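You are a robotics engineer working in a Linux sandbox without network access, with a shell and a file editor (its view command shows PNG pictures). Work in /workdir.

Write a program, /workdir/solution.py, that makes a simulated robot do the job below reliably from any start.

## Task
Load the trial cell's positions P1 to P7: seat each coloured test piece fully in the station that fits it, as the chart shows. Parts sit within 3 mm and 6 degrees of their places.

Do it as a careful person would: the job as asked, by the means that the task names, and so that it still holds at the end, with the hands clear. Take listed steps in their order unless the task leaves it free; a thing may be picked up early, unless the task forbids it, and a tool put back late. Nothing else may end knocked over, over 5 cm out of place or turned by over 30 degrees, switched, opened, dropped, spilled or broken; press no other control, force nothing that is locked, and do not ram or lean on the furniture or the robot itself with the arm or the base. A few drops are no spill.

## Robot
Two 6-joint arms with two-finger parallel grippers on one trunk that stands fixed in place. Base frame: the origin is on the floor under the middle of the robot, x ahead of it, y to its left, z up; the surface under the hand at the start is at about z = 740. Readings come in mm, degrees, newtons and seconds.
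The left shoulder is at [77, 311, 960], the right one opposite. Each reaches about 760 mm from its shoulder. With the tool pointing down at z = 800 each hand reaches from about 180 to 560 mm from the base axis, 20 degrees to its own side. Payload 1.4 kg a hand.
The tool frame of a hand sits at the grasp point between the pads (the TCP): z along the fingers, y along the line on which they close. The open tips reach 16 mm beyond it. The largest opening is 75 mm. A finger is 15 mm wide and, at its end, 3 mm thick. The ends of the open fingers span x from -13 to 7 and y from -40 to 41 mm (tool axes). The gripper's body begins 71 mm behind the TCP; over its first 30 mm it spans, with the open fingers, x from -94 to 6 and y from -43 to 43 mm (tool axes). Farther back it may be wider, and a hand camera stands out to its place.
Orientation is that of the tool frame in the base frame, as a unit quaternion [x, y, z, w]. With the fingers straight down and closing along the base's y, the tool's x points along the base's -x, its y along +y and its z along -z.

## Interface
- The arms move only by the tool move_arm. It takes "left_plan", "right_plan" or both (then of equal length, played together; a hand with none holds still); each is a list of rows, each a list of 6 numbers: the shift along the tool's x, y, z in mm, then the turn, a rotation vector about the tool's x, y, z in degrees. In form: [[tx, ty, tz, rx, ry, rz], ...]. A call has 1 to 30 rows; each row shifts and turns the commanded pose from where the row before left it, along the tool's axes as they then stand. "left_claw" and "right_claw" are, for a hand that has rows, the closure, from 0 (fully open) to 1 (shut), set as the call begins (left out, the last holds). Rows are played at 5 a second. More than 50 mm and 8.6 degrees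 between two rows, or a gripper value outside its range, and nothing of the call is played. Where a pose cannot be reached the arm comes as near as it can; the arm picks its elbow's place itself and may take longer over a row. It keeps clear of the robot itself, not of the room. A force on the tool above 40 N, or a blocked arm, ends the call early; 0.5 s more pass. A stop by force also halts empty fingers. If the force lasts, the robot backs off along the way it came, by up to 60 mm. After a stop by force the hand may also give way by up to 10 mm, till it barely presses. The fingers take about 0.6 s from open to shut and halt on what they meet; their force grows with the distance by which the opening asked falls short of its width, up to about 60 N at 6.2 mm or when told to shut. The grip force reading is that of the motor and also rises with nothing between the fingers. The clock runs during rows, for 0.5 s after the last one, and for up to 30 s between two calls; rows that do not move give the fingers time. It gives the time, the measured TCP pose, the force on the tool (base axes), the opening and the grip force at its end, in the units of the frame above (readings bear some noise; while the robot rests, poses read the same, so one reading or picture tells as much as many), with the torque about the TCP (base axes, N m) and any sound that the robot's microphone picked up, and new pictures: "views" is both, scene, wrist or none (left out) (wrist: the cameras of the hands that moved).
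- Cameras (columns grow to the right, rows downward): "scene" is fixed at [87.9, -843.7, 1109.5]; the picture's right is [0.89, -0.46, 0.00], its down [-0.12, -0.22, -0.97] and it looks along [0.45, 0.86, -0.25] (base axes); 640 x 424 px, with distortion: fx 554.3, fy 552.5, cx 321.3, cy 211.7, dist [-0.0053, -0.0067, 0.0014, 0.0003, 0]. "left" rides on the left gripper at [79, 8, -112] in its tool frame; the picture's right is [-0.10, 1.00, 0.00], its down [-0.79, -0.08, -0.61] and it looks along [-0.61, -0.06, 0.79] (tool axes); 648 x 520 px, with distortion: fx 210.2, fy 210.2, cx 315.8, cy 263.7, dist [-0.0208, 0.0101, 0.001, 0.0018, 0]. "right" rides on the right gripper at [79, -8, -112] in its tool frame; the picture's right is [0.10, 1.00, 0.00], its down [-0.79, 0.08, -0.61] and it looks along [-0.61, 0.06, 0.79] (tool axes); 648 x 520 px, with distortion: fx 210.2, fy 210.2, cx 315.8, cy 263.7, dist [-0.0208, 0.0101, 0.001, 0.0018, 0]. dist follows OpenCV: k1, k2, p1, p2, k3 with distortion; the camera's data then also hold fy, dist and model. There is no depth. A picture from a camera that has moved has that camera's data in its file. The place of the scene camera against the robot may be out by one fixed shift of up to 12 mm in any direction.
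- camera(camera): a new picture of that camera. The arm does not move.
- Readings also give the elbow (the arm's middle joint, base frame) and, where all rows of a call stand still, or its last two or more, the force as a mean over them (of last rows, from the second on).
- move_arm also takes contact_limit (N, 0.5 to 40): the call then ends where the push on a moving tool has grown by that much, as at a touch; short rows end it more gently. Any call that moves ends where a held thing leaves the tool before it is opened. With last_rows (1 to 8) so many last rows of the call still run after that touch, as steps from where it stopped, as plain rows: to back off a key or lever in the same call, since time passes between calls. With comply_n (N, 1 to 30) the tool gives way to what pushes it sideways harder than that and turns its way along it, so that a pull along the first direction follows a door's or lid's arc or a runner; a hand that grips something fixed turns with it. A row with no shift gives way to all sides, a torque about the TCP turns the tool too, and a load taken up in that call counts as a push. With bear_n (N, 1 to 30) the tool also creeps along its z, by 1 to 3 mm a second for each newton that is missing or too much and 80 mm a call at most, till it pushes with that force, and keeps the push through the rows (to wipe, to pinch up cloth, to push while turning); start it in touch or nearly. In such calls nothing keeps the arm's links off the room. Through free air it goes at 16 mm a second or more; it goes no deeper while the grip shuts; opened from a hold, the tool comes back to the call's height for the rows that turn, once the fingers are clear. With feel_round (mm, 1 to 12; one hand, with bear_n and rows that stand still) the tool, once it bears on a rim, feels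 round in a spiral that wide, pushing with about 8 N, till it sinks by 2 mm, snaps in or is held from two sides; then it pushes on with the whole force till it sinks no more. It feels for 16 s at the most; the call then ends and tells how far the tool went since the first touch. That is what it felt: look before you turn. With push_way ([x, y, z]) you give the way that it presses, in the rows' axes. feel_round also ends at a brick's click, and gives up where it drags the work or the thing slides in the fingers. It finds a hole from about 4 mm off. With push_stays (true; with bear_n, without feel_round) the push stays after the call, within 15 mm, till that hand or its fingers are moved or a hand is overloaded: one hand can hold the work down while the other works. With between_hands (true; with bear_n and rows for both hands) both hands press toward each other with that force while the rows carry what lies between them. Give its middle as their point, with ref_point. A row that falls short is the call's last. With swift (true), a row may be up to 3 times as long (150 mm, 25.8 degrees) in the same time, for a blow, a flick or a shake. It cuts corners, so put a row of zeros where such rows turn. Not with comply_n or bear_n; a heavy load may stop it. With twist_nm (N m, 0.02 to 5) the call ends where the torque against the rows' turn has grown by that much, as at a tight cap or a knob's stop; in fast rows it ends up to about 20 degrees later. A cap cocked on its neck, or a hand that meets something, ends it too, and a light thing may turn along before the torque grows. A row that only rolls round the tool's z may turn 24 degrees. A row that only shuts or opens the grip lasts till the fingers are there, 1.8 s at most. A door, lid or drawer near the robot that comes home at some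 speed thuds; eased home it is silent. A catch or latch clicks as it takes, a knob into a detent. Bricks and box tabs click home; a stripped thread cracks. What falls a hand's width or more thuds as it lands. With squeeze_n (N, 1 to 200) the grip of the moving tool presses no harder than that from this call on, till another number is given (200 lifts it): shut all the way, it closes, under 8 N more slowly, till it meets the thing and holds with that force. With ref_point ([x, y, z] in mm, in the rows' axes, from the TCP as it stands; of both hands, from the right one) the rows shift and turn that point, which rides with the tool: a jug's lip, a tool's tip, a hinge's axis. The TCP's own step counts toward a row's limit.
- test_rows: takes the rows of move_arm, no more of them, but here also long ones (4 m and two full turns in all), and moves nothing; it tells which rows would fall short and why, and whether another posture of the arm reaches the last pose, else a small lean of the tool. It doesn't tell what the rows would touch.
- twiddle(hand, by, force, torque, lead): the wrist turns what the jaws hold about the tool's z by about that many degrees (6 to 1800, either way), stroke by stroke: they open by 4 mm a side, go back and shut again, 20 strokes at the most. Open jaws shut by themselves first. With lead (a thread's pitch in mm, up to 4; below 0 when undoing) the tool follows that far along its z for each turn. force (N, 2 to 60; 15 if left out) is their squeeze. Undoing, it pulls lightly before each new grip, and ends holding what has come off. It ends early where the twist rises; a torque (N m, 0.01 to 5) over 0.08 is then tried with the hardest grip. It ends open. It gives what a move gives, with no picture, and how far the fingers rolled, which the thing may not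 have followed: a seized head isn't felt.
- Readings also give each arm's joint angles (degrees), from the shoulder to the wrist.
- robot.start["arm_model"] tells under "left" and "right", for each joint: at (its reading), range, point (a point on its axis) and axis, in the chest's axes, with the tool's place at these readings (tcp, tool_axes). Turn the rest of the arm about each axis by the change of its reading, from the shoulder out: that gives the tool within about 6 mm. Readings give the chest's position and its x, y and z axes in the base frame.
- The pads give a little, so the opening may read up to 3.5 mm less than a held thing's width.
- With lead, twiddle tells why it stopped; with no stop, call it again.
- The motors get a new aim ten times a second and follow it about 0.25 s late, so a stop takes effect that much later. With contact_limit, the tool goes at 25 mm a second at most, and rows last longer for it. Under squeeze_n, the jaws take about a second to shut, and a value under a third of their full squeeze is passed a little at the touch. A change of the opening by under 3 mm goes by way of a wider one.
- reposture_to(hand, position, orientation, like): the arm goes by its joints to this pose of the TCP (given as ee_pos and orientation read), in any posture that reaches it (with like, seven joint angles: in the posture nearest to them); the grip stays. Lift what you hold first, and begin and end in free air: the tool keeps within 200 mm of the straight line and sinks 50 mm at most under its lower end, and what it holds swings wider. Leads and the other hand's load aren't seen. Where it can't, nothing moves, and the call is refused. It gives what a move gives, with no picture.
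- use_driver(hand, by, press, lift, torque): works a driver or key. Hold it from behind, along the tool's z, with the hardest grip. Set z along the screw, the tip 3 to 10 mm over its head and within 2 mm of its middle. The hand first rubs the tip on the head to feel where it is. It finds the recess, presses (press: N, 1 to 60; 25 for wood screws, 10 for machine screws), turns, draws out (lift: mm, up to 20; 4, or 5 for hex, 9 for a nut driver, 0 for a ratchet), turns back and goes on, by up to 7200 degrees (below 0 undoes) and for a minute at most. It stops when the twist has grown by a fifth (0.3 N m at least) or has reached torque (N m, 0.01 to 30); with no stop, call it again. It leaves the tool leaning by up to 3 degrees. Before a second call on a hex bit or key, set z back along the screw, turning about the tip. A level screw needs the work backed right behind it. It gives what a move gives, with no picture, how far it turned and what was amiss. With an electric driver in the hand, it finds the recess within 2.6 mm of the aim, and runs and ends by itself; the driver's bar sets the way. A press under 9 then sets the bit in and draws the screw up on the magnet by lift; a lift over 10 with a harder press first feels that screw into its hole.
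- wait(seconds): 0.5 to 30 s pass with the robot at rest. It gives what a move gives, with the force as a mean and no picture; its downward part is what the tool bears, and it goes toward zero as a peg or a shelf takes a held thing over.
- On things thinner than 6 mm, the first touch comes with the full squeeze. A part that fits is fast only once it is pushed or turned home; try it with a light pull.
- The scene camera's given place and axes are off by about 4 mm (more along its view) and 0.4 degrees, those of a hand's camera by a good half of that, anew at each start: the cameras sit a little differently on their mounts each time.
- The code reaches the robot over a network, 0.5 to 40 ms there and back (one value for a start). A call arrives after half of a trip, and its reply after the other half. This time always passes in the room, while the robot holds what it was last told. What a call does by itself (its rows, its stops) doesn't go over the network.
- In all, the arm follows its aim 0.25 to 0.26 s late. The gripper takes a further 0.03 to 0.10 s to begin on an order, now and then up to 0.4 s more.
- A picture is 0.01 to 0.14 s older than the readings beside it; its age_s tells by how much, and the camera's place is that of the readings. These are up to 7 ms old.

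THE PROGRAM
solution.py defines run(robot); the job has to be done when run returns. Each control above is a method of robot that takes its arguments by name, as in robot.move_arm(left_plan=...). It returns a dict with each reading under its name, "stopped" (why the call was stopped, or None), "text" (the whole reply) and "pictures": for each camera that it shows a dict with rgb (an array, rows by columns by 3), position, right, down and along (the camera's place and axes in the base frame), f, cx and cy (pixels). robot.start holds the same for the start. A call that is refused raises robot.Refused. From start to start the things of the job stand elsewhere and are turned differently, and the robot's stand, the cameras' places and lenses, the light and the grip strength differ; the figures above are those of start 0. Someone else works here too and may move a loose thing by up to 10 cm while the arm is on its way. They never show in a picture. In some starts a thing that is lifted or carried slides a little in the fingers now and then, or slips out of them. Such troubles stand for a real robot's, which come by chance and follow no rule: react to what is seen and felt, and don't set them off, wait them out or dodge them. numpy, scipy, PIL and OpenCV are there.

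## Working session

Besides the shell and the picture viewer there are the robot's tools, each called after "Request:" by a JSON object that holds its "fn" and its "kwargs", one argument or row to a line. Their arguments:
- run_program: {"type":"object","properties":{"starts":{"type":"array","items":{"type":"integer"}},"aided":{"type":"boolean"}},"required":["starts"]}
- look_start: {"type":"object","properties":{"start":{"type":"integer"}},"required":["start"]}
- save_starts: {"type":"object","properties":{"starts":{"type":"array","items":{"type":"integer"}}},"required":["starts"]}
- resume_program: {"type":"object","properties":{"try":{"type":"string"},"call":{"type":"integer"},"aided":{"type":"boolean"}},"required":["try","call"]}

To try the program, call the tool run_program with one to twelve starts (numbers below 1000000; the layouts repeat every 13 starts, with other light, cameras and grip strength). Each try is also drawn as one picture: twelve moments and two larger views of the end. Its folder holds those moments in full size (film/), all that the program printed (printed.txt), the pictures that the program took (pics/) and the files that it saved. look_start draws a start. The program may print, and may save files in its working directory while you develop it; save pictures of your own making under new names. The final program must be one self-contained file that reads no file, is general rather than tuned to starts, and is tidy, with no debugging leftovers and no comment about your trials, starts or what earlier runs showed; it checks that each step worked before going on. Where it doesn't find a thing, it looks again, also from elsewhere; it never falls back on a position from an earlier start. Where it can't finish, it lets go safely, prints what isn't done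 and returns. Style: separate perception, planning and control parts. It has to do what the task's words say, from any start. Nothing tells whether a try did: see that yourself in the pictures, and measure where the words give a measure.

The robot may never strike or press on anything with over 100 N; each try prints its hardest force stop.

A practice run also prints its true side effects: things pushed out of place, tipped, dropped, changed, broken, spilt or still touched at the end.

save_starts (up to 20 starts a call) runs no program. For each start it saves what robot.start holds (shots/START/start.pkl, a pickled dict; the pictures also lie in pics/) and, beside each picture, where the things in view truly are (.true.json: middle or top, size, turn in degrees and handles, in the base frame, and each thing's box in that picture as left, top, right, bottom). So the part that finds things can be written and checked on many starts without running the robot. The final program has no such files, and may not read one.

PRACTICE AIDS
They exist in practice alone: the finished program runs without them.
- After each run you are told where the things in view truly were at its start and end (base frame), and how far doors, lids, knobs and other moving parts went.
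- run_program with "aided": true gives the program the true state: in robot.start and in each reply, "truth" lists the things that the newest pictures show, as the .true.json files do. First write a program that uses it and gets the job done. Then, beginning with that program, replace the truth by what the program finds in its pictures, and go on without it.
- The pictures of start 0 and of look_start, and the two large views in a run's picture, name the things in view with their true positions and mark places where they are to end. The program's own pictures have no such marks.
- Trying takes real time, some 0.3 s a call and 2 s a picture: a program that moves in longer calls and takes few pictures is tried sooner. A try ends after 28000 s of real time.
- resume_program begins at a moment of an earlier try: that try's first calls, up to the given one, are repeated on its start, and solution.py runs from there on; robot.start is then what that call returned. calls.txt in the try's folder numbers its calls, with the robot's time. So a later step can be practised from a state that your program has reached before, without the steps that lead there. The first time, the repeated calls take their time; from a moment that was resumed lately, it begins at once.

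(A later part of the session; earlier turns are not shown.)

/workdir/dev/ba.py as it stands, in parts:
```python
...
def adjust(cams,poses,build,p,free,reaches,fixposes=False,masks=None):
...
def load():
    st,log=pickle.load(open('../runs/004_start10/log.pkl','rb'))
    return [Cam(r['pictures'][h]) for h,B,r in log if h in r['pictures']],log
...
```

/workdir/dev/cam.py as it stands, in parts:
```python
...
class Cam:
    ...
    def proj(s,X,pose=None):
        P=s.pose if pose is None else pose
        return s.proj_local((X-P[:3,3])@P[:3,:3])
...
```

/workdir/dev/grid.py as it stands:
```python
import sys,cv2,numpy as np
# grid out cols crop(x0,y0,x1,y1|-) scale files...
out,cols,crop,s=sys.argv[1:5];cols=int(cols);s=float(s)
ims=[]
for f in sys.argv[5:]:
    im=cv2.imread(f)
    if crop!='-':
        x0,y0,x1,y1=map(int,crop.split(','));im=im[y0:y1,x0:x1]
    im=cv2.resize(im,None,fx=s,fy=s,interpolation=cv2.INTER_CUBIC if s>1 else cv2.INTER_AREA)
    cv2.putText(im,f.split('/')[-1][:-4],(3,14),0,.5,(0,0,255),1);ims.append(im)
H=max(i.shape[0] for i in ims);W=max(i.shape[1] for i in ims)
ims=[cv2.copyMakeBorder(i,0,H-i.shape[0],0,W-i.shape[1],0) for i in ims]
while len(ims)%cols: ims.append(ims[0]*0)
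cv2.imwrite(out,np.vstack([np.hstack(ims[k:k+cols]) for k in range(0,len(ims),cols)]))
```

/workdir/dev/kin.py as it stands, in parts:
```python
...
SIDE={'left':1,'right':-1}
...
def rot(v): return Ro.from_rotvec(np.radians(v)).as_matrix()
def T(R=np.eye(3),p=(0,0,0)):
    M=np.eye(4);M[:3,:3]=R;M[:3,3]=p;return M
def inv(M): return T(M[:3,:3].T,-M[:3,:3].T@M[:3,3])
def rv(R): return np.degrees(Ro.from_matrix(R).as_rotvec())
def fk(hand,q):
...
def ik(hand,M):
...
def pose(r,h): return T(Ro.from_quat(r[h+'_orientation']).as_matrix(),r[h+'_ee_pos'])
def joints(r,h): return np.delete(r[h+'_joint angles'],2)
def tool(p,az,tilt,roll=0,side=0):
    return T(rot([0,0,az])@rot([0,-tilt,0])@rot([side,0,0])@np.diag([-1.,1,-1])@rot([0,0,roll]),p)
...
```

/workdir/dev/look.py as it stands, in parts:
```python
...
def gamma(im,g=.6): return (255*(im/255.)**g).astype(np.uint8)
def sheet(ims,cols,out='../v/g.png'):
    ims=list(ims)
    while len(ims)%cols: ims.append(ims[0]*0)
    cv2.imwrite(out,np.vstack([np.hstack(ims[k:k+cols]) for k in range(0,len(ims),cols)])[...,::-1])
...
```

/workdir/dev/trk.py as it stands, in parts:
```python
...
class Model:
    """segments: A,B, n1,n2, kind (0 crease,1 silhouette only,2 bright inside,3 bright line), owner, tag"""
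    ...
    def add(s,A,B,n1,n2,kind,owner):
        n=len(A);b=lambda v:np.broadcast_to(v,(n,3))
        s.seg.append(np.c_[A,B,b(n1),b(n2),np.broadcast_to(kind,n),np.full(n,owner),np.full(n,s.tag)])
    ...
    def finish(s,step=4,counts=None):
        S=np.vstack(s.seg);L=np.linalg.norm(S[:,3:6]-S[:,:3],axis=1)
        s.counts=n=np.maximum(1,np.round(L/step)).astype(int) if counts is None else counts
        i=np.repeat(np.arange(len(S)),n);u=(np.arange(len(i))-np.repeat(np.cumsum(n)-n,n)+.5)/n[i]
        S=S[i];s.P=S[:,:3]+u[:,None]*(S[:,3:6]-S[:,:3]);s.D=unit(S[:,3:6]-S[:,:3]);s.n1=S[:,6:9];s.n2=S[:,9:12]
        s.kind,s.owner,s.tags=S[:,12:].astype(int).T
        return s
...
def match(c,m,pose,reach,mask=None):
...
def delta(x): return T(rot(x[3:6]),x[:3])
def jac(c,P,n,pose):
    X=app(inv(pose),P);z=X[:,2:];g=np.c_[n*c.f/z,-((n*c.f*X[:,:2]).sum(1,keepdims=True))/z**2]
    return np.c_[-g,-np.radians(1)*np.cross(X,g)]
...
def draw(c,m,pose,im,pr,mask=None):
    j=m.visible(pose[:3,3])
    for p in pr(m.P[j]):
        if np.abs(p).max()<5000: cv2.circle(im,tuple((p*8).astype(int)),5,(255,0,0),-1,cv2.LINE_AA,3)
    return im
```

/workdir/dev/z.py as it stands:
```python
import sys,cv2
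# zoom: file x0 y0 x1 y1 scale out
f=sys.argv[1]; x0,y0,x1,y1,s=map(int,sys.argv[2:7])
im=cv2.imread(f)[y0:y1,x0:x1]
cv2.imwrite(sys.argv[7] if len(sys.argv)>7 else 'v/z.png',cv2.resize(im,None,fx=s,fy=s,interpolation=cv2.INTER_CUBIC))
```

View /workdir/v/g.png

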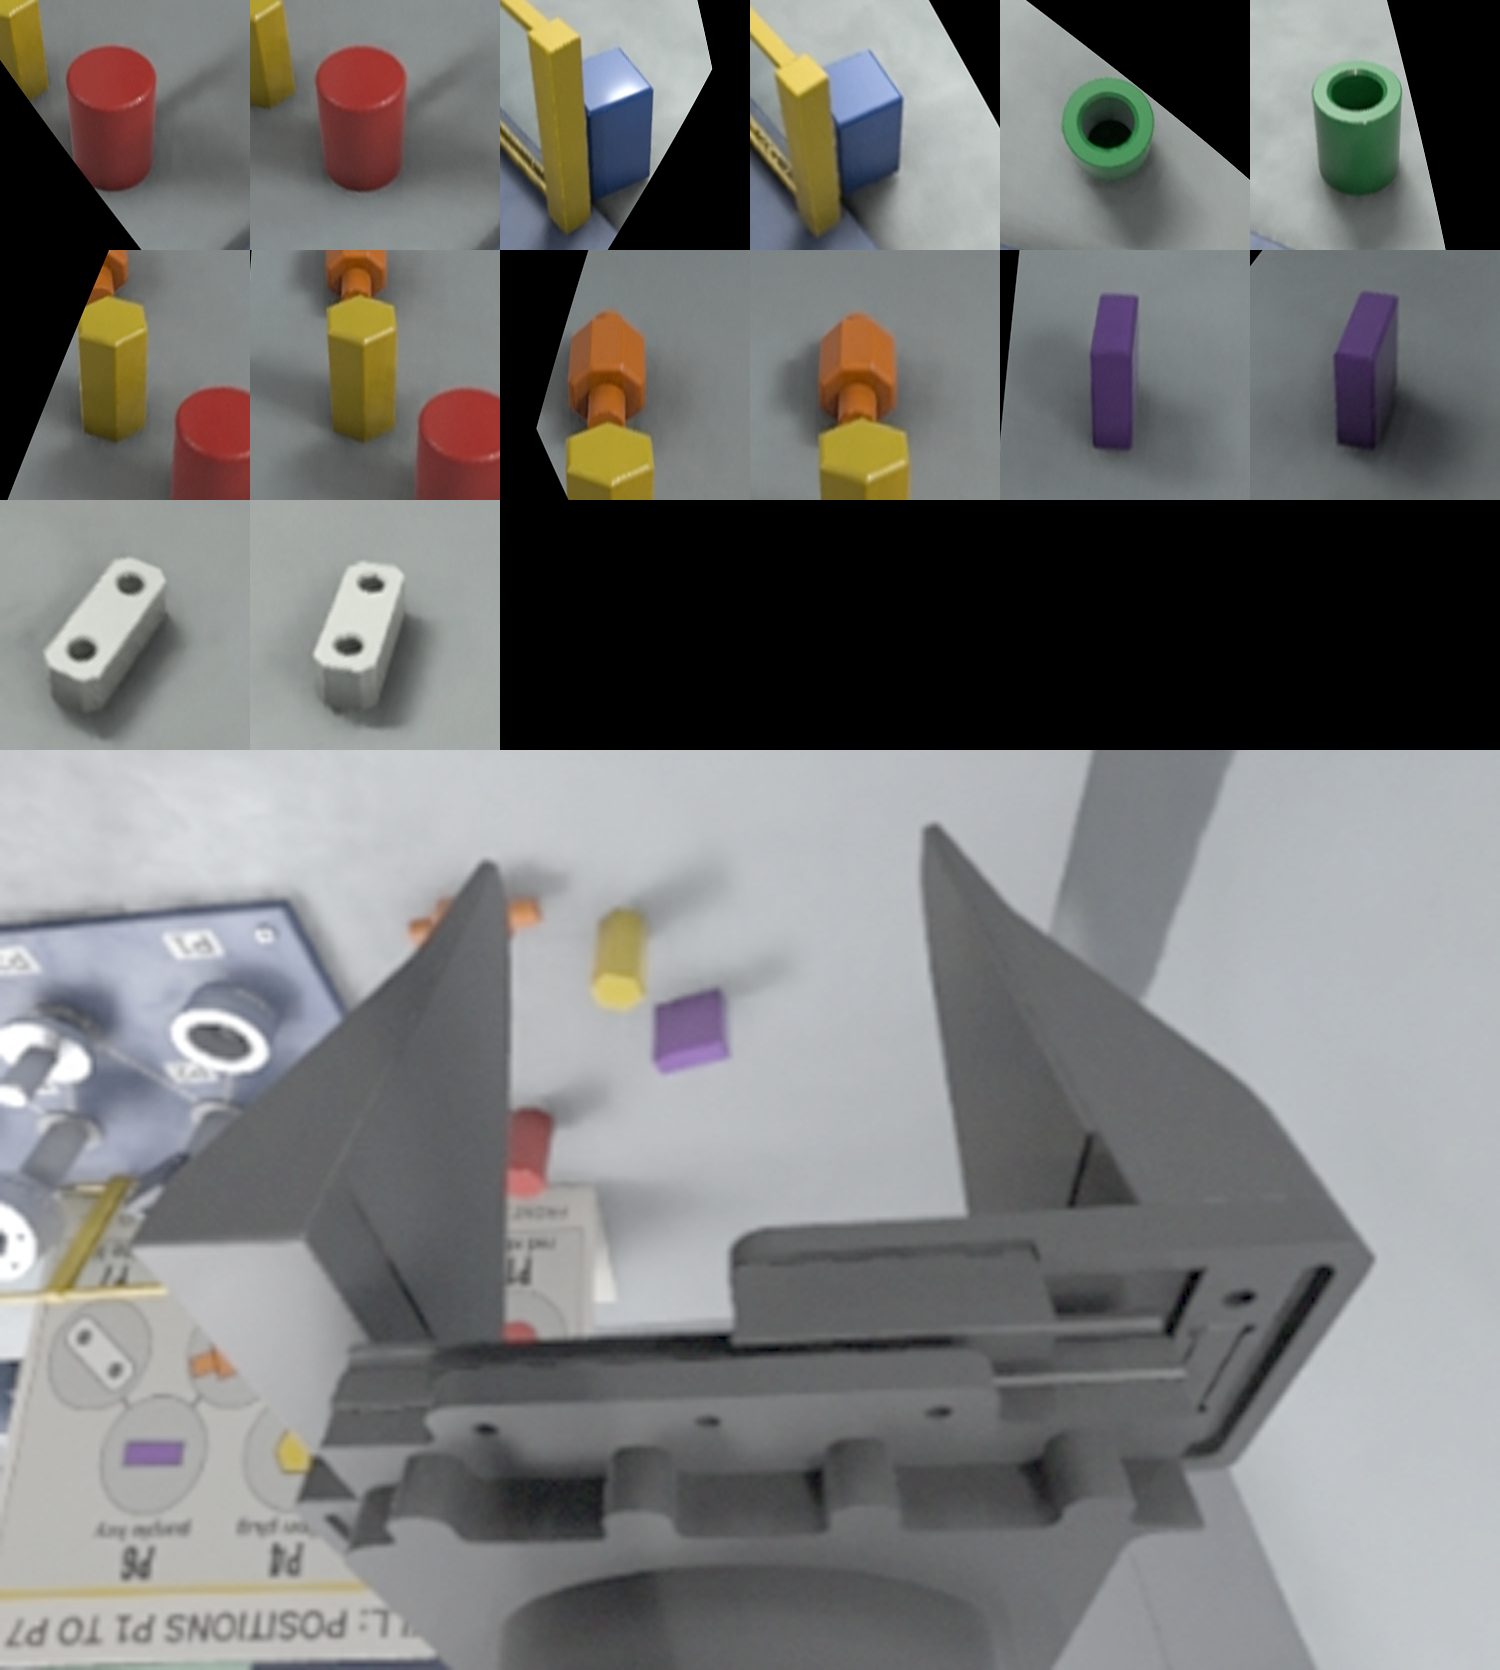

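Request:
{"fn": "save_starts", "kwargs": {
  "starts": [13,14,15,16,17,18,19,20,21,22,23,24,25,26,27,28,29,30,31,32]
}}

```text
shots/13: start.pkl, pics/000_scene.true.json, pics/000_right.true.json, pics/000_left.true.json
shots/14: start.pkl, pics/000_scene.true.json, pics/000_right.true.json, pics/000_left.true.json
shots/15: start.pkl, pics/000_scene.true.json, pics/000_right.true.json, pics/000_left.true.json
shots/16: start.pkl, pics/000_scene.true.json, pics/000_right.true.json, pics/000_left.true.json
shots/17: start.pkl, pics/000_scene.true.json, pics/000_right.true.json, pics/000_left.true.json
shots/18: start.pkl, pics/000_scene.true.json, pics/000_right.true.json, pics/000_left.true.json
shots/19: start.pkl, pics/000_scene.true.json, pics/000_right.true.json, pics/000_left.true.json
shots/20: start.pkl, pics/000_scene.true.json, pics/000_right.true.json, pics/000_left.true.json
shots/21: start.pkl, pics/000_scene.true.json, pics/000_right.true.json, pics/000_left.true.json
shots/22: start.pkl, pics/000_scene.true.json, pics/000_right.true.json, pics/000_left.true.json
shots/23: start.pkl, pics/000_scene.true.json, pics/000_right.true.json, pics/000_left.true.json
shots/24: start.pkl, pics/000_scene.true.json, pics/000_right.true.json, pics/000_left.true.json
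shots/25: start.pkl, pics/000_scene.true.json, pics/000_right.true.json, pics/000_left.true.json
shots/26: start.pkl, pics/000_scene.true.json, pics/000_right.true.json, pics/000_left.true.json
shots/27: start.pkl, pics/000_scene.true.json, pics/000_right.true.json, pics/000_left.true.json
shots/28: start.pkl, pics/000_scene.true.json, pics/000_right.true.json, pics/000_left.true.json
shots/29: start.pkl, pics/000_scene.true.json, pics/000_right.true.json, pics/000_left.true.json
shots/30: start.pkl, pics/000_scene.true.json, pics/000_right.true.json, pics/000_left.true.json
shots/31: start.pkl, pics/000_scene.true.json, pics/000_right.true.json, pics/000_left.true.json
shots/32: start.pkl, pics/000_scene.true.json, pics/000_right.true.json, pics/000_left.true.json
```

```bash
cd /workdir
cd dev; cat > fing.py <<'E'
from ba import *
Z=[14,8,0,-8,-20,-35,-50,-71]
P0={f't{i}':t for i,t in enumerate([3,4,6,8,14,20,25,26])}
P0.update({f'b{i}':b for i,b in enumerate([-6,-11,-17,-24,-34,-48])});P0.update(xf=6,zb=-71,ry=3,tip=16,g=37.5)
def build(p,counts=None):
    m=Model();e=[1,0,-.5]
    for s in(-1,1):
        O=np.array([[p['xf'],s*(p['g']+p[f't{i}']),z] for i,z in enumerate(Z[:-1]+[p['zb']])]);I=np.array([[p[f'b{i}'],s*p['g'],z] for i,z in enumerate(Z[:6])])
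        for A in(O,I): m.add(A[:-1],A[1:],e,e,0,-1)
        m.add(np.array([[p['xf'],s*(p['g']+.5),p['tip']]]),np.array([[p['xf'],s*(p['g']+2),p['tip']]]),e,e,0,-1)
    m.add(np.array([[p['xf'],10,p['zb']]]),np.array([[p['xf'],36,p['zb']]]),e,e,0,-1)
    return m.finish(2,counts)
if __name__=='__main__':
    cams=[];poses=[];H=[]
    for s in range(33):
        d=pickle.load(open(f'../shots/{s}/start.pkl','rb'))
        for h in SIDE: c=Cam(d['pictures'][h]);cams.append(c);poses.append(inv(pose(d,h))@c.read);H.append(h)
    nom=[a.copy() for a in poses];print(np.mean(nom[::2],0).round(4).tolist(),np.std(nom[::2],0).max(),np.mean(nom[1::2],0).round(4).tolist(),{(c.f[0],*c.c) for c in cams})
    def fit(c,m,P0,P,reaches):
        for reach in reaches:
            j,uv,n,off,st=match(c,m,P,reach);k=st>0;J=jac(c,m.P[j[k]],n[k],P);r=off[k];x=np.zeros(6);E=inv(P0)@P;e=np.r_[E[:3,3],rv(E[:3,:3])];L=np.diag([1/9]*3+[1/.06]*3)*.5
            for it in range(8):
                w=np.minimum(st[k],25)/25/(1+((r-J@x)/(reach*(.5 if it<3 else .2)))**2);x=np.linalg.solve((J.T*w)@J+L,(J.T*w)@r-L@e)
            P=P@delta(x)
        return P,np.mean(k&(abs(off)<.7))
    p=P0
    for rnd in range(5):
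        m=build(p);R=[fit(c,m,a,a,(14,10,6,4,3,2,2)) for c,a in zip(cams,nom)];poses=[r[0] for r in R]
        E=np.array([np.r_[(b-a)[:3,3],rv(b[:3,:3]@a[:3,:3].T)] for a,b in zip(nom,poses)]);print(E.mean(0),E.std(0),np.sort([r[1] for r in R])[[0,1,2,30]])
        poses=[T(rot(-E.mean(0)[3:])@a[:3,:3],a[:3,3]-E.mean(0)[:3]) for a in poses]
        import io,contextlib
        with contextlib.redirect_stdout(io.StringIO()): p,_=adjust(cams,poses,build,p,[k for k in p if k not in('xf','ry','g')],(5,3,2) if rnd<2 else (2,2),True,[None]*len(cams))
    print({k:round(float(v),1) for k,v in p.items()});print(E[20:22]);print(E[::2].mean(0),E[1::2].mean(0))
    m=build(p);ims=[]
    for i in (20,21,4,7):
        c=cams[i];P=fit(c,m,nom[i],nom[i],(14,10,6,4,3,2,2))[0];im=gamma(cv2.resize(c.rgb[215:385,135:515],None,fx=2,fy=2,interpolation=cv2.INTER_CUBIC));ims.append(draw(c,m,P,im,lambda X:(c.proj(X,P)-[135,215])*2+.5))
    sheet(ims,2)
E
python3 fing.py
```

```text
[[-0.0977, -0.7869, -0.6093, 79.556], [0.9952, -0.0773, -0.0598, 7.8378], [0.0, -0.6122, 0.7907, -111.958], [0.0, 0.0, 0.0, 1.0]] 0.2593158353742881 [[0.0974, -0.7869, -0.6093, 79.6418], [0.9952, 0.0769, 0.0598, -7.8093], [-0.0002, -0.6122, 0.7907, -111.6603], [0.0, 0.0, 0.0, 1.0]] {(np.float64(210.2), np.float64(315.8), np.float64(263.7))}
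[ 0.49  0.02  3.11 -0.06 -0.01  0.02] [1.83 1.45 2.71 0.25 0.06 0.11] [0.4  0.44 0.45 0.5 ]
[ 0.17  0.05  0.1  -0.06 -0.09  0.01] [1.8  1.41 2.46 0.21 0.09 0.08] [0.66 0.69 0.71 0.8 ]
[ 0.08  0.03 -0.   -0.07 -0.03  0.01] [1.79 1.4  2.44 0.18 0.09 0.07] [0.72 0.75 0.75 0.82]
[ 0.02  0.03 -0.   -0.07 -0.01  0.01] [1.79 1.41 2.44 0.17 0.09 0.07] [0.74 0.75 0.75 0.83]
[ 0.    0.03  0.   -0.07 -0.    0.01] [1.79 1.41 2.44 0.16 0.09 0.07] [0.75 0.75 0.76 0.83]
{'t0': 3.3, 't1': 4.3, 't2': 5.8, 't3': 7.0, 't4': 11.4, 't5': 17.9, 't6': 23.7, 't7': 23.7, 'b0': -5.3, 'b1': -11.0, 'b2': -17.9, 'b3': -22.9, 'b4': -30.3, 'b5': -40.9, 'xf': 6.0, 'zb': -69.9, 'ry': 3.0, 'tip': 15.9, 'g': 37.5}
[[-0.62 -2.72  3.13  0.05 -0.1   0.12]
 [ 1.3  -0.5  -5.76 -0.19 -0.3  -0.04]]
[ 0.02 -0.13  0.22  0.04  0.02  0.03] [-0.02  0.19 -0.22 -0.18 -0.02 -0.01]
```

View /workdir/v/g.png

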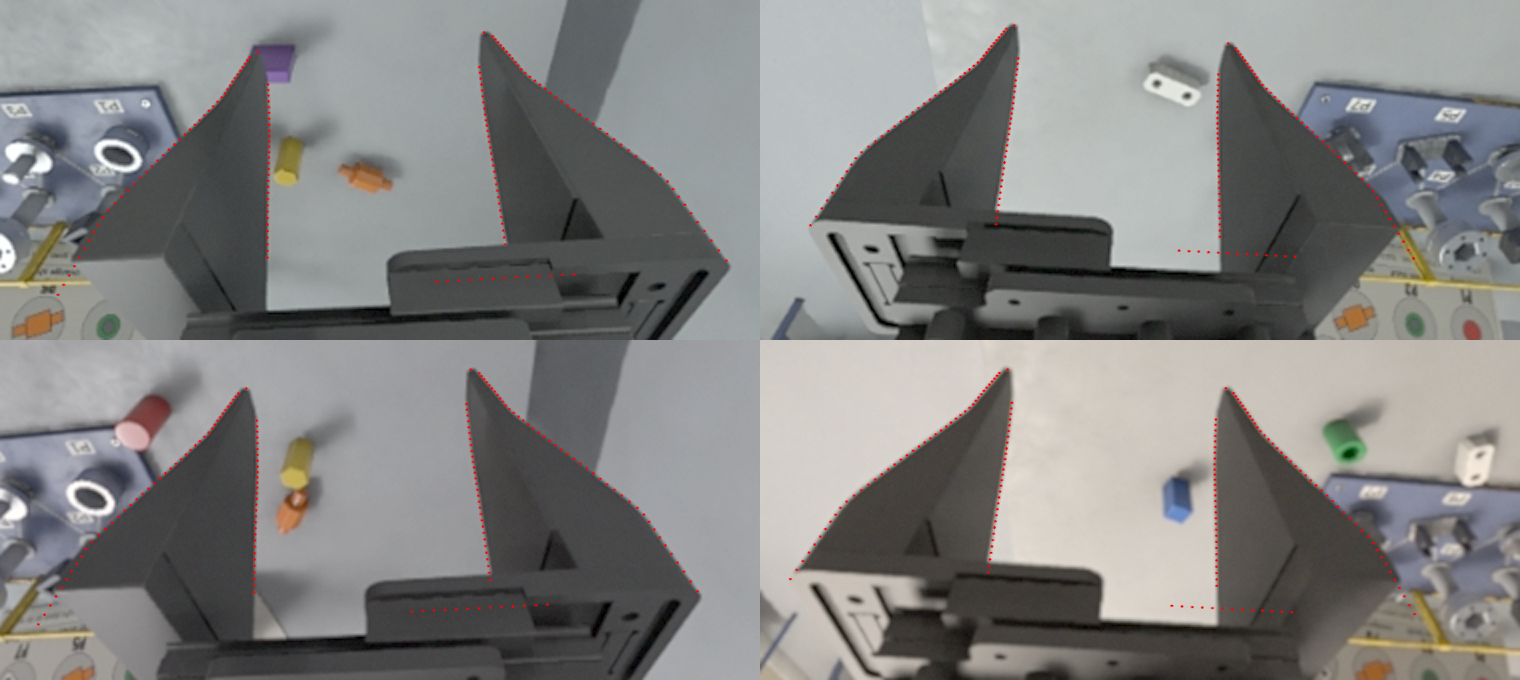

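```bash
cd /workdir/dev; sed -i 's/^Z=\[14,8,0,-8,-20,-35,-50,-71\]/Z=[14,8,0,-8,-20,-35,-50,-60]/' fing.py; cat > stiff.py <<'E'
from kin import *
import pickle
np.set_printoptions(precision=2,suppress=True,linewidth=150)
def J(h,q):
    M=fk(h,q);return np.array([np.r_[(N:=fk(h,q+np.eye(6)[i]*.01))[:3,3]-M[:3,3],np.radians(rv(N[:3,:3]@M[:3,:3].T))*1000]/1000/np.radians(.01) for i in range(6)]).T
st,log=pickle.load(open('../runs/004_start10/log.pkl','rb'))
for hand in SIDE:
    X=[];Y=[]
    for h,B,r in log:
        if h!=hand: continue
        q=joints(r,h);X.append(np.radians(q-ik(h,B)));Y.append(J(h,q).T@np.r_[r[h+'_wrist_force'],r[h+'_moment']])
    X=np.array(X);Y=np.array(Y)
    for j in range(6):
        a=np.polyfit(X[:,j],Y[:,j],1);print(hand,j+1,a,np.std(Y[:,j]-np.polyval(a,X[:,j])).round(2))
E
python3 stiff.py; cd ..; cat > solution.py <<'E'
import sys,os,pickle,time
sys.path.insert(0,'/workdir/dev')
import numpy as np
from kin import *
from explore import rows_between,ok
D=np.array([.55,1.8,1.3,1.05,1.0,.8])
def sched(mode):
    if mode==0: return [(-1)**(k//2)*(1.5-k*.06) for k in range(16)]
    if mode==1: return [(-1)**(k//2)*(1.25-k*.06) for k in range(12)]
    if mode==2: return [(-1)**k*(2.6-k*.13) for k in range(14)]
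    if mode==3: return [(-1)**(k//2)*(1.7-k*.14) for k in range(8)]
def run(robot):
    r=robot.start;log=[]
    cmd={h:pose(r,h) for h in SIDE}
    def play(Q):
        nonlocal r
        kw={}
        for h in SIDE:
            Ms=[cmd[h]]+[fk(h,q) for q in Q[h]];cmd[h]=Ms[-1]
            kw[h+'_plan']=[np.r_[(E:=inv(a)@b)[:3,3],rv(E[:3,:3])].tolist() for a,b in zip(Ms,Ms[1:])]
        t=r['t'];r=robot.move_arm(**kw,views='none')
        if r['stopped']: print(r['stopped'])
        return r['t']-t
    q={h:joints(r,h) for h in SIDE};rng=np.random.default_rng(0)
    for x,z,tilt in((480,880,10),(660,890,45)):
        q0={h:ik(h,tool([x,300*SIDE[h],z],0,tilt)) for h in SIDE}
        play({h:[q[h]+(q0[h]-q[h])*k/18 for k in range(1,19)] for h in SIDE});q=dict(q0)
        for t in range(3):
          for mode in range(4):
            q1={h:q0[h]+rng.normal(size=6)*[3,2,2,3,3,3] for h in SIDE}
            dt=play({h:[q[h]+(q1[h]-q[h])*k/4+np.sign(q1[h]-q[h])*D for k in range(1,5)]+[q1[h]+np.sign(q1[h]-q[h])*D] for h in SIDE})
            for h in SIDE: log.append((x,'ff',h,q1[h],joints(r,h),pose(r,h),dt,q1[h]-q[h]))
            q=q1
            dt=play({h:[q[h]+D*[1,1,-1,1,1,1]*s for s in sched(mode)]+[q[h]] for h in SIDE})
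            for h in SIDE: log.append((x,mode,h,q1[h],joints(r,h),pose(r,h),dt,0))
    pickle.dump(log,open('log.pkl','wb'))
E
```

```text
left 1 [18.04 -0.03] 0.63
left 2 [-25.2    0.09] 0.8
left 3 [101.88  -1.07] 0.87
left 4 [-1.71  0.06] 1.84
left 5 [2.97 0.02] 0.19
left 6 [8.89 0.08] 0.24
right 1 [43.74 -0.04] 0.58
right 2 [-31.84   0.33] 0.5
right 3 [97.02  0.08] 1.1
right 4 [-84.69   0.45] 1.35
right 5 [2.54 0.02] 0.16
right 6 [-0.66 -0.05] 0.27
```

Request:
{"fn": "run_program", "kwargs": {
  "starts": [3,5],
  "aided": true
}}

```text
start 3: the program crashed; ended at 16 s after 7 calls; force stops 0; side effects: none; picture: runs/007_start3/film.png
truly, at the start (base frame, mm): round slug middle [471.0, 85.0, 767.0], turned 90.0 degrees; square block middle [583.0, -366.0, 767.0], turned 158.0 degrees; hollow bush middle [473.0, -193.0, 762.0], turned 55.0 degrees; hexagon plug middle [517.0, 137.0, 768.0], turned 90.0 degrees; short shaft middle [514.0, 262.0, 755.0], turned -141.0 degrees; flat key middle [413.0, 391.0, 764.0], turned -155.0 degrees; two-hole link middle [495.0, -22.0, 751.0], turned -155.0 degrees
truly, at the end (base frame, mm): round slug middle [471.0, 85.0, 767.0], turned 90.0 degrees; square block middle [583.0, -366.0, 767.0], turned 158.0 degrees; hollow bush middle [473.0, -193.0, 762.0], turned 55.0 degrees; hexagon plug middle [517.0, 137.0, 768.0], turned 90.0 degrees; short shaft middle [514.0, 262.0, 755.0], turned -141.0 degrees; flat key middle [413.0, 391.0, 764.0], turned -155.0 degrees; two-hole link middle [495.0, -22.0, 751.0], turned -155.0 degrees
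Traceback (most recent call last):
  File "solution.py", line 34, in run
    dt=play({h:[q[h]+D*[1,1,-1,1,1,1]*s for s in sched(mode)]+[q[h]] for h in SIDE})
  File "solution.py", line 21, in play
    t=r['t'];r=robot.move_arm(**kw,views='none')
               ~~~~~~~~~~~~~~^^^^^^^^^^^^^^^^^^^
Refused: row 2 steps farther than a row can; nothing moved

start 5: the program crashed; ended at 16 s after 7 calls; force stops 0; side effects: none; picture: runs/007_start5/film.png
truly, at the start (base frame, mm): round slug middle [652.0, 311.0, 767.0], turned -98.0 degrees; square block middle [520.0, -314.0, 767.0], turned -32.0 degrees; hollow bush middle [426.0, -277.0, 762.0], turned -148.0 degrees; hexagon plug middle [481.0, 404.0, 768.0], turned 7.0 degrees; short shaft middle [458.0, 327.0, 755.0], turned 96.0 degrees; flat key middle [547.0, 436.0, 764.0], turned 105.0 degrees; two-hole link middle [507.0, -455.0, 751.0], turned -72.0 degrees
truly, at the end (base frame, mm): round slug middle [652.0, 311.0, 767.0], turned -98.0 degrees; square block middle [520.0, -314.0, 767.0], turned -32.0 degrees; hollow bush middle [426.0, -277.0, 762.0], turned -148.0 degrees; hexagon plug middle [481.0, 404.0, 768.0], turned 7.0 degrees; short shaft middle [458.0, 327.0, 755.0], turned 96.0 degrees; flat key middle [547.0, 436.0, 764.0], turned 105.0 degrees; two-hole link middle [507.0, -455.0, 751.0], turned -72.0 degrees; position chart middle [813.0, 126.0, 873.0], turned -94.0 degrees
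Traceback (most recent call last):
  File "solution.py", line 34, in run
    dt=play({h:[q[h]+D*[1,1,-1,1,1,1]*s for s in sched(mode)]+[q[h]] for h in SIDE})
  File "solution.py", line 21, in play
    t=r['t'];r=robot.move_arm(**kw,views='none')
               ~~~~~~~~~~~~~~^^^^^^^^^^^^^^^^^^^
Refused: row 2 steps farther than a row can; nothing moved
```

```bash
cd /workdir/dev; cat > an1.py <<'E'
from kin import *
import pickle,glob
np.set_printoptions(precision=2,suppress=True,linewidth=170)
logs=[pickle.load(open(f,'rb')) for f in sorted(glob.glob('../runs/00[67]_*/log.pkl'))]
for x in(480,660):
    for mode in('ff',0,1,2,3):
        G=[[np.r_[l[4]-l[3],l[5][:3,3]-fk(l[2],l[3])[:3,3],l[6]] for l in log if l[0]==x and l[1]==mode and l[2]==h] for log in logs for h in SIDE]
        G=np.array(G);print(x,mode,'mean',G.mean((0,1)),'\n       within',np.sqrt(G.var(1,ddof=1).mean(0))[:9],'total',G.std((0,1))[6:9])
    for log in logs:
        for h in SIDE:
            A=np.array([[(l[3]-l[4])*np.sign(l[7]),abs(l[7])] for l in log if l[0]==x and l[1]=='ff' and l[2]==h]);print('extra deadband',np.array([A[A[:,1,j]>1,0,j].mean() for j in range(6)]))
E
python3 an1.py; ls -l --time-style=full-iso ../runs/00[67]*/{log.pkl,solution.py}
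```

```text
-rw-r--r-- 1 agent agent 1757 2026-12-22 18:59:04.272881919 +0000 ../runs/007_start3/solution.py
-rw-r--r-- 1 agent agent 1757 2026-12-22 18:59:04.104805061 +0000 ../runs/007_start5/solution.pyTraceback (most recent call last):
  File "/workdir/dev/an1.py", line 8, in <module>
    G=np.array(G);print(x,mode,'mean',G.mean((0,1)),'\n       within',np.sqrt(G.var(1,ddof=1).mean(0))[:9],'total',G.std((0,1))[6:9])
                                      ~~~~~~^^^^^^^
    rcount = _count_reduce_items(arr, axis, keepdims=keepdims, where=where)
    items *= arr.shape[mu.normalize_axis_index(ax, arr.ndim)]
                       ~~~~~~~~~~~~~~~~~~~~~~~^^^^^^^^^^^^^^
numpy.exceptions.AxisError: axis 1 is out of bounds for array of dimension 1
ls: cannot access '../runs/00[67]*/log.pkl': No such file or directory
```

```bash
cd /workdir; sed -i 's/(2.6-k\*.13) for k in range(14)/(2.0-k*.08) for k in range(16)/' solution.py; sed -i "s/00\[67\]_/00[89]_/" dev/an1.py
```

```text
(no output)
```

Request:
{"fn": "run_program", "kwargs": {
  "starts": [3,5,7],
  "aided": true
}}

```text
start 3: the program crashed; ended at 68 s after 28 calls; force stops 0; side effects: none; picture: runs/008_start3/film.png
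truly, at the start (base frame, mm): round slug middle [471.0, 85.0, 767.0], turned 90.0 degrees; square block middle [583.0, -366.0, 767.0], turned 158.0 degrees; hollow bush middle [473.0, -193.0, 762.0], turned 55.0 degrees; hexagon plug middle [517.0, 137.0, 768.0], turned 90.0 degrees; short shaft middle [514.0, 262.0, 755.0], turned -141.0 degrees; flat key middle [413.0, 391.0, 764.0], turned -155.0 degrees; two-hole link middle [495.0, -22.0, 751.0], turned -155.0 degrees
truly, at the end (base frame, mm): round slug middle [471.0, 85.0, 767.0], turned 90.0 degrees; square block middle [583.0, -366.0, 767.0], turned 158.0 degrees; hollow bush middle [473.0, -193.0, 762.0], turned 55.0 degrees; hexagon plug middle [517.0, 137.0, 768.0], turned 90.0 degrees; short shaft middle [514.0, 262.0, 755.0], turned -141.0 degrees; flat key middle [413.0, 391.0, 764.0], turned -155.0 degrees; two-hole link middle [495.0, -22.0, 751.0], turned -155.0 degrees; position chart middle [921.0, 36.0, 873.0], turned -100.0 degrees
Traceback (most recent call last):
  File "solution.py", line 34, in run
    dt=play({h:[q[h]+D*[1,1,-1,1,1,1]*s for s in sched(mode)]+[q[h]] for h in SIDE})
  File "solution.py", line 21, in play
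    t=r['t'];r=robot.move_arm(**kw,views='none')
               ~~~~~~~~~~~~~~^^^^^^^^^^^^^^^^^^^
Refused: row 1 steps farther than a row can; nothing moved

start 5: the program crashed; ended at 69 s after 28 calls; force stops 0; side effects: none; picture: runs/008_start5/film.png
truly, at the start (base frame, mm): round slug middle [652.0, 311.0, 767.0], turned -98.0 degrees; square block middle [520.0, -314.0, 767.0], turned -32.0 degrees; hollow bush middle [426.0, -277.0, 762.0], turned -148.0 degrees; hexagon plug middle [481.0, 404.0, 768.0], turned 7.0 degrees; short shaft middle [458.0, 327.0, 755.0], turned 96.0 degrees; flat key middle [547.0, 436.0, 764.0], turned 105.0 degrees; two-hole link middle [507.0, -455.0, 751.0], turned -72.0 degrees
truly, at the end (base frame, mm): round slug middle [652.0, 311.0, 767.0], turned -98.0 degrees; square block middle [520.0, -314.0, 767.0], turned -32.0 degrees; hollow bush middle [426.0, -277.0, 762.0], turned -148.0 degrees; hexagon plug middle [481.0, 404.0, 768.0], turned 7.0 degrees; short shaft middle [458.0, 327.0, 755.0], turned 96.0 degrees; flat key middle [547.0, 436.0, 764.0], turned 105.0 degrees; two-hole link middle [507.0, -455.0, 751.0], turned -72.0 degrees; position chart middle [813.0, 126.0, 873.0], turned -94.0 degrees
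Traceback (most recent call last):
  File "solution.py", line 34, in run
    dt=play({h:[q[h]+D*[1,1,-1,1,1,1]*s for s in sched(mode)]+[q[h]] for h in SIDE})
  File "solution.py", line 21, in play
    t=r['t'];r=robot.move_arm(**kw,views='none')
               ~~~~~~~~~~~~~~^^^^^^^^^^^^^^^^^^^
Refused: row 1 steps farther than a row can; nothing moved

start 7: the program crashed; ended at 69 s after 28 calls; force stops 0; side effects: none; picture: runs/008_start7/film.png
truly, at the start (base frame, mm): round slug middle [486.0, 353.0, 767.0], turned -164.0 degrees; square block middle [511.0, -392.0, 767.0], turned -53.0 degrees; hollow bush middle [666.0, -398.0, 762.0], turned 66.0 degrees; hexagon plug middle [532.0, 205.0, 768.0], turned -66.0 degrees; short shaft middle [397.0, 275.0, 755.0], turned 128.0 degrees; flat key middle [651.0, 186.0, 764.0], turned -93.0 degrees; two-hole link middle [400.0, -211.0, 751.0], turned -152.0 degrees
truly, at the end (base frame, mm): round slug middle [486.0, 353.0, 767.0], turned -164.0 degrees; square block middle [511.0, -392.0, 767.0], turned -53.0 degrees; hollow bush middle [666.0, -398.0, 762.0], turned 66.0 degrees; hexagon plug middle [532.0, 205.0, 768.0], turned -66.0 degrees; short shaft middle [397.0, 275.0, 755.0], turned 128.0 degrees; two-hole link middle [400.0, -211.0, 751.0], turned -152.0 degrees; position chart middle [854.0, -110.0, 873.0], turned -88.0 degrees
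Traceback (most recent call last):
  File "solution.py", line 34, in run
    dt=play({h:[q[h]+D*[1,1,-1,1,1,1]*s for s in sched(mode)]+[q[h]] for h in SIDE})
  File "solution.py", line 21, in play
    t=r['t'];r=robot.move_arm(**kw,views='none')
               ~~~~~~~~~~~~~~^^^^^^^^^^^^^^^^^^^
Refused: row 1 steps farther than a row can; nothing moved
```

```bash
cd /workdir/dev; ls ../runs; sed -i "s/00\[89\]_/01[0-9]_/" an1.py; python3 an1.py
```

```text
002_start1
003_start10
004_start10
005_start10
007_start3
007_start5
008_start3
008_start5
008_start7Traceback (most recent call last):
  File "/workdir/dev/an1.py", line 8, in <module>
    G=np.array(G);print(x,mode,'mean',G.mean((0,1)),'\n       within',np.sqrt(G.var(1,ddof=1).mean(0))[:9],'total',G.std((0,1))[6:9])
                                      ~~~~~~^^^^^^^
    rcount = _count_reduce_items(arr, axis, keepdims=keepdims, where=where)
    items *= arr.shape[mu.normalize_axis_index(ax, arr.ndim)]
                       ~~~~~~~~~~~~~~~~~~~~~~~^^^^^^^^^^^^^^
numpy.exceptions.AxisError: axis 1 is out of bounds for array of dimension 1
```

```bash
cd /workdir; python3 - <<'E'
s=open('solution.py').read()
s=s.replace("        t=r['t'];r=robot","        A=np.array(kw['left_plan']+kw['right_plan'])\n        if np.linalg.norm(A[:,:3],axis=1).max()>49 or np.linalg.norm(A[:,3:],axis=1).max()>8.5: kw['swift']=True\n        t=r['t'];r=robot")
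s=s.replace("(2.0-k*.08) for k in range(16)","(1.7-k*.06) for k in range(16)")
open('solution.py','w').write(s)
E
sed -i "s/01\[0-9\]_/009_/" dev/an1.py
```

```text
(no output)
```

Request:
{"fn": "run_program", "kwargs": {
  "starts": [3,5],
  "aided": true
}}

```text
start 3: the program ran to its end; ended at 126 s after 50 calls; force stops 0; side effects: none; picture: runs/009_start3/film.png
truly, at the start (base frame, mm): round slug middle [471.0, 85.0, 767.0], turned 90.0 degrees; square block middle [583.0, -366.0, 767.0], turned 158.0 degrees; hollow bush middle [473.0, -193.0, 762.0], turned 55.0 degrees; hexagon plug middle [517.0, 137.0, 768.0], turned 90.0 degrees; short shaft middle [514.0, 262.0, 755.0], turned -141.0 degrees; flat key middle [413.0, 391.0, 764.0], turned -155.0 degrees; two-hole link middle [495.0, -22.0, 751.0], turned -155.0 degrees
truly, at the end (base frame, mm): round slug middle [471.0, 85.0, 767.0], turned 90.0 degrees; square block middle [583.0, -366.0, 767.0], turned 158.0 degrees; hollow bush middle [473.0, -193.0, 762.0], turned 55.0 degrees; hexagon plug middle [517.0, 137.0, 768.0], turned 90.0 degrees; short shaft middle [514.0, 262.0, 755.0], turned -141.0 degrees; flat key middle [413.0, 391.0, 764.0], turned -155.0 degrees; two-hole link middle [495.0, -22.0, 751.0], turned -155.0 degrees; position chart middle [921.0, 36.0, 873.0], turned -100.0 degrees

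start 5: the program ran to its end; ended at 125 s after 50 calls; force stops 0; side effects: none; picture: runs/009_start5/film.png
truly, at the start (base frame, mm): round slug middle [652.0, 311.0, 767.0], turned -98.0 degrees; square block middle [520.0, -314.0, 767.0], turned -32.0 degrees; hollow bush middle [426.0, -277.0, 762.0], turned -148.0 degrees; hexagon plug middle [481.0, 404.0, 768.0], turned 7.0 degrees; short shaft middle [458.0, 327.0, 755.0], turned 96.0 degrees; flat key middle [547.0, 436.0, 764.0], turned 105.0 degrees; two-hole link middle [507.0, -455.0, 751.0], turned -72.0 degrees
truly, at the end (base frame, mm): round slug middle [652.0, 311.0, 767.0], turned -98.0 degrees; square block middle [520.0, -314.0, 767.0], turned -32.0 degrees; hollow bush middle [426.0, -277.0, 762.0], turned -148.0 degrees; hexagon plug middle [481.0, 404.0, 768.0], turned 7.0 degrees; short shaft middle [458.0, 327.0, 755.0], turned 96.0 degrees; flat key middle [547.0, 436.0, 764.0], turned 105.0 degrees; two-hole link middle [507.0, -455.0, 751.0], turned -72.0 degrees; position chart middle [813.0, 126.0, 873.0], turned -94.0 degrees
```

```bash
cd /workdir/dev; python3 an1.py
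```

```text
480 ff mean [ 0.02  0.16  0.43 -0.07 -0.06  0.04 -2.33 -0.22 -2.79  1.53] 
       within [0.26 0.4  0.56 0.35 0.32 0.2  2.95 1.85 3.81] total [2.88 1.85 3.82]
480 0 mean [ 0.01  0.1   0.35 -0.12  0.01 -0.01 -1.5  -0.01 -2.33  3.93] 
       within [0.06 0.18 0.24 0.15 0.09 0.09 0.82 0.38 0.67] total [0.73 0.42 0.71]
480 1 mean [ 0.02  0.22  0.35 -0.07  0.01  0.   -1.78  0.13 -2.96  3.12] 
       within [0.07 0.17 0.26 0.16 0.09 0.07 0.91 0.51 1.31] total [0.85 0.57 1.07]
480 2 mean [ 0.07  0.46  0.5  -0.23 -0.02  0.07 -2.24 -0.1  -5.33  3.98] 
       within [0.04 0.17 0.21 0.12 0.19 0.11 1.24 0.31 1.67] total [1.16 0.58 1.98]
480 3 mean [-0.01  0.04  0.44 -0.15  0.02  0.02 -1.79  0.26 -2.07  2.33] 
       within [0.08 0.16 0.47 0.24 0.09 0.08 1.41 0.52 1.7 ] total [1.21 0.51 1.68]
extra deadband [-0.28 -0.28 -0.59 -0.18 -0.24 -0.11]
extra deadband [-0.19 -0.18 -0.26 -0.06 -0.19  0.09]
extra deadband [-0.18 -0.07 -0.68 -0.18 -0.38 -0.03]
extra deadband [-0.19 -0.41 -0.37 -0.18 -0.19 -0.14]
660 ff mean [-0.1   0.18  0.32 -0.06  0.14 -0.03 -1.35 -0.88 -3.76  1.54] 
       within [0.51 0.38 0.54 0.38 0.91 0.22 2.24 7.77 5.56] total [2.16 7.73 5.46]
660 0 mean [ 0.    0.17  0.54 -0.15 -0.    0.03 -1.98  0.21 -5.09  3.95] 
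       within [0.07 0.15 0.35 0.22 0.1  0.08 1.   0.7  2.14] total [0.98 0.64 2.33]
660 1 mean [ 0.07  0.26  0.54 -0.09  0.04  0.05 -2.5   0.58 -6.06  3.13] 
       within [0.07 0.17 0.48 0.32 0.13 0.06 1.1  0.52 1.68] total [0.99 0.84 1.75]
660 2 mean [-0.24  0.36  0.59 -0.09  0.63 -0.04 -2.5  -3.81 -7.56  3.93] 
       within [ 0.88  0.3   0.55  0.33  1.76  0.52  1.41 14.86  5.39] total [ 1.25 14.22  5.65]
660 3 mean [ 0.01  0.26  0.34  0.06  0.06  0.02 -1.7   0.23 -5.3   2.35] 
       within [0.11 0.22 0.28 0.18 0.07 0.05 0.74 1.09 2.93] total [1.24 1.05 2.88]
extra deadband [-0.16 -0.07 -0.01  0.06 -0.26 -0.03]
extra deadband [-0.25  0.14 -0.06  0.1  -0.08  0.09]
extra deadband [-0.31  0.05 -0.09  0.12 -0.34 -0.14]
extra deadband [ 0.09  0.16 -0.1   0.19 -0.1  -0.18]
```

```bash
cd /workdir/dev; python3 -c "
from kin import *
import pickle,glob
np.set_printoptions(precision=1,suppress=True,linewidth=170)
for f in sorted(glob.glob('../runs/009_*/log.pkl')):
  log=pickle.load(open(f,'rb'))
  for i,l in enumerate(log):
    if l[0]==660 and (abs(l[4]-l[3])[[0,4]].max()>.7): print(f[-12:],i,l[1],l[2],l[3],l[4]-l[3],l[5][:3,3]-fk(l[2],l[3])[:3,3],l[7], l[5][:3,3])
"; grep -v "move_arm$" ../runs/009_start3/calls.txt | head
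```

```text
art5/log.pkl 89 ff right [ 8.3 49.3 66.1 16.2 87.1 -0.1] [-3.1  1.6  0.4  1.7  5.9 -0.9] [ -4. -51. -24.] [10.8 -2.6 -0.2 -2.7  0.3  1. ] [ 666.1 -253.8  865.6]
art5/log.pkl 91 2 right [ 8.3 49.3 66.1 16.2 87.1 -0.1] [-3.   1.   1.5  0.6  6.1 -1.5] [ -4.5 -50.9 -23. ] 0 [ 665.6 -253.7  866.6]
```

```bash
cd /workdir
cd dev; python3 - <<'E'
import re
s=open('fing.py').read()
s=s.replace("O=np.array([[p['xf'],s*(p['g']+p[f't{i}']),z] for i,z in enumerate(Z[:-1]+[p['zb']])])","O=np.array([[p['xf'],s*(p['g']+p[f't{i}']),z] for i,z in enumerate(Z)])")
s=s.replace("    m.add(np.array([[p['xf'],10,p['zb']]]),np.array([[p['xf'],36,p['zb']]]),e,e,0,-1)","    for s in(-1,1): m.add(np.array([[p['xf'],18*s,p['zb']]]),np.array([[p['xf'],33*s,p['zb']]]),e,e,0,-1)").replace("zb=-71","zb=-62")
open('fing.py','w').write(s)
E
python3 fing.py | tail -5
cat > col.py <<'E'
from cam import *
import json
np.set_printoptions(precision=0,suppress=True,linewidth=150)
S={}
for s in range(33):
    d=pickle.load(open(f'../shots/{s}/start.pkl','rb'))
    for c in('scene','left','right'):
        im=d['pictures'][c]['rgb'];f=im.astype(np.float32)
        g=f.reshape(-1,3);k=(g.min(1)>70)&(g.max(1)<240)&(np.ptp(g,axis=1)<.25*g.max(1));w=np.median(g[k]/g[k].mean(1,keepdims=True),0)
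        hsv=cv2.cvtColor(f/w.astype(np.float32)/255,cv2.COLOR_RGB2HSV);S.setdefault('w',[]).append(w*100)
        for t in json.load(open(f'../shots/{s}/pics/000_{c}.true.json'))['things']:
            if 'box' not in t or 'chart' in t['name']: continue
            a,b,e,h=t['box']
            if min(e-a,h-b)<14: continue
            P=hsv[(b+h)//2-2:(b+h)//2+3,(a+e)//2-2:(a+e)//2+3].reshape(-1,3)*[1,100,100];P[P[:,0]>330,0]-=360
            S.setdefault(t['name'],[]).append(np.median(P,0))
for n,v in S.items(): print(n,len(v),np.percentile(v,[0,5,50,95,100],axis=0).T.round().tolist())
E
python3 col.py
```

```text
[-0.02  0.05  0.   -0.06  0.01  0.01] [1.79 1.42 2.53 0.15 0.1  0.07] [0.76 0.78 0.78 0.86]
{'t0': 3.3, 't1': 4.3, 't2': 5.8, 't3': 7.0, 't4': 11.4, 't5': 17.9, 't6': 23.8, 't7': 23.7, 'b0': -5.3, 'b1': -11.0, 'b2': -17.9, 'b3': -23.0, 'b4': -30.3, 'b5': -40.9, 'xf': 6.0, 'zb': -63.0, 'ry': 3.0, 'tip': 15.9, 'g': 37.5}
[[-0.58 -2.75  3.41  0.04 -0.15  0.12]
 [ 1.14 -0.46 -5.9  -0.18 -0.21 -0.02]]
[ 0.01 -0.12  0.29  0.05  0.01  0.03] [-0.05  0.22 -0.28 -0.17 -0.   -0.  ]
w 99 [[92.0, 94.0, 98.0, 103.0, 110.0], [98.0, 99.0, 101.0, 102.0, 103.0], [91.0, 96.0, 101.0, 106.0, 108.0]]
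round slug 68 [[-1.0, 0.0, 2.0, 3.0, 306.0], [4.0, 56.0, 71.0, 76.0, 81.0], [13.0, 26.0, 38.0, 58.0, 72.0]]
square block 76 [[nan, nan, nan, nan, nan], [nan, nan, nan, nan, nan], [nan, nan, nan, nan, nan]]
hollow bush 64 [[nan, nan, nan, nan, nan], [nan, nan, nan, nan, nan], [nan, nan, nan, nan, nan]]
hexagon plug 61 [[42.0, 43.0, 45.0, 46.0, 47.0], [69.0, 72.0, 79.0, 84.0, 87.0], [24.0, 31.0, 49.0, 74.0, 81.0]]
short shaft 60 [[-11.0, 19.0, 21.0, 23.0, 155.0], [2.0, 57.0, 77.0, 84.0, 89.0], [15.0, 32.0, 58.0, 87.0, 97.0]]
flat key 60 [[46.0, 269.0, 273.0, 280.0, 287.0], [24.0, 41.0, 50.0, 58.0, 81.0], [13.0, 19.0, 29.0, 51.0, 62.0]]
two-hole link 71 [[19.0, 23.0, 34.0, 105.0, 209.0], [1.0, 2.0, 6.0, 8.0, 10.0], [9.0, 28.0, 76.0, 94.0, 104.0]]
numpy/_core/fromnumeric.py:3860: RuntimeWarning: Mean of empty slice.
  return _methods._mean(a, axis=axis, dtype=dtype,
numpy/_core/_methods.py:136: RuntimeWarning: invalid value encountered in divide
  ret = um.true_divide(
```

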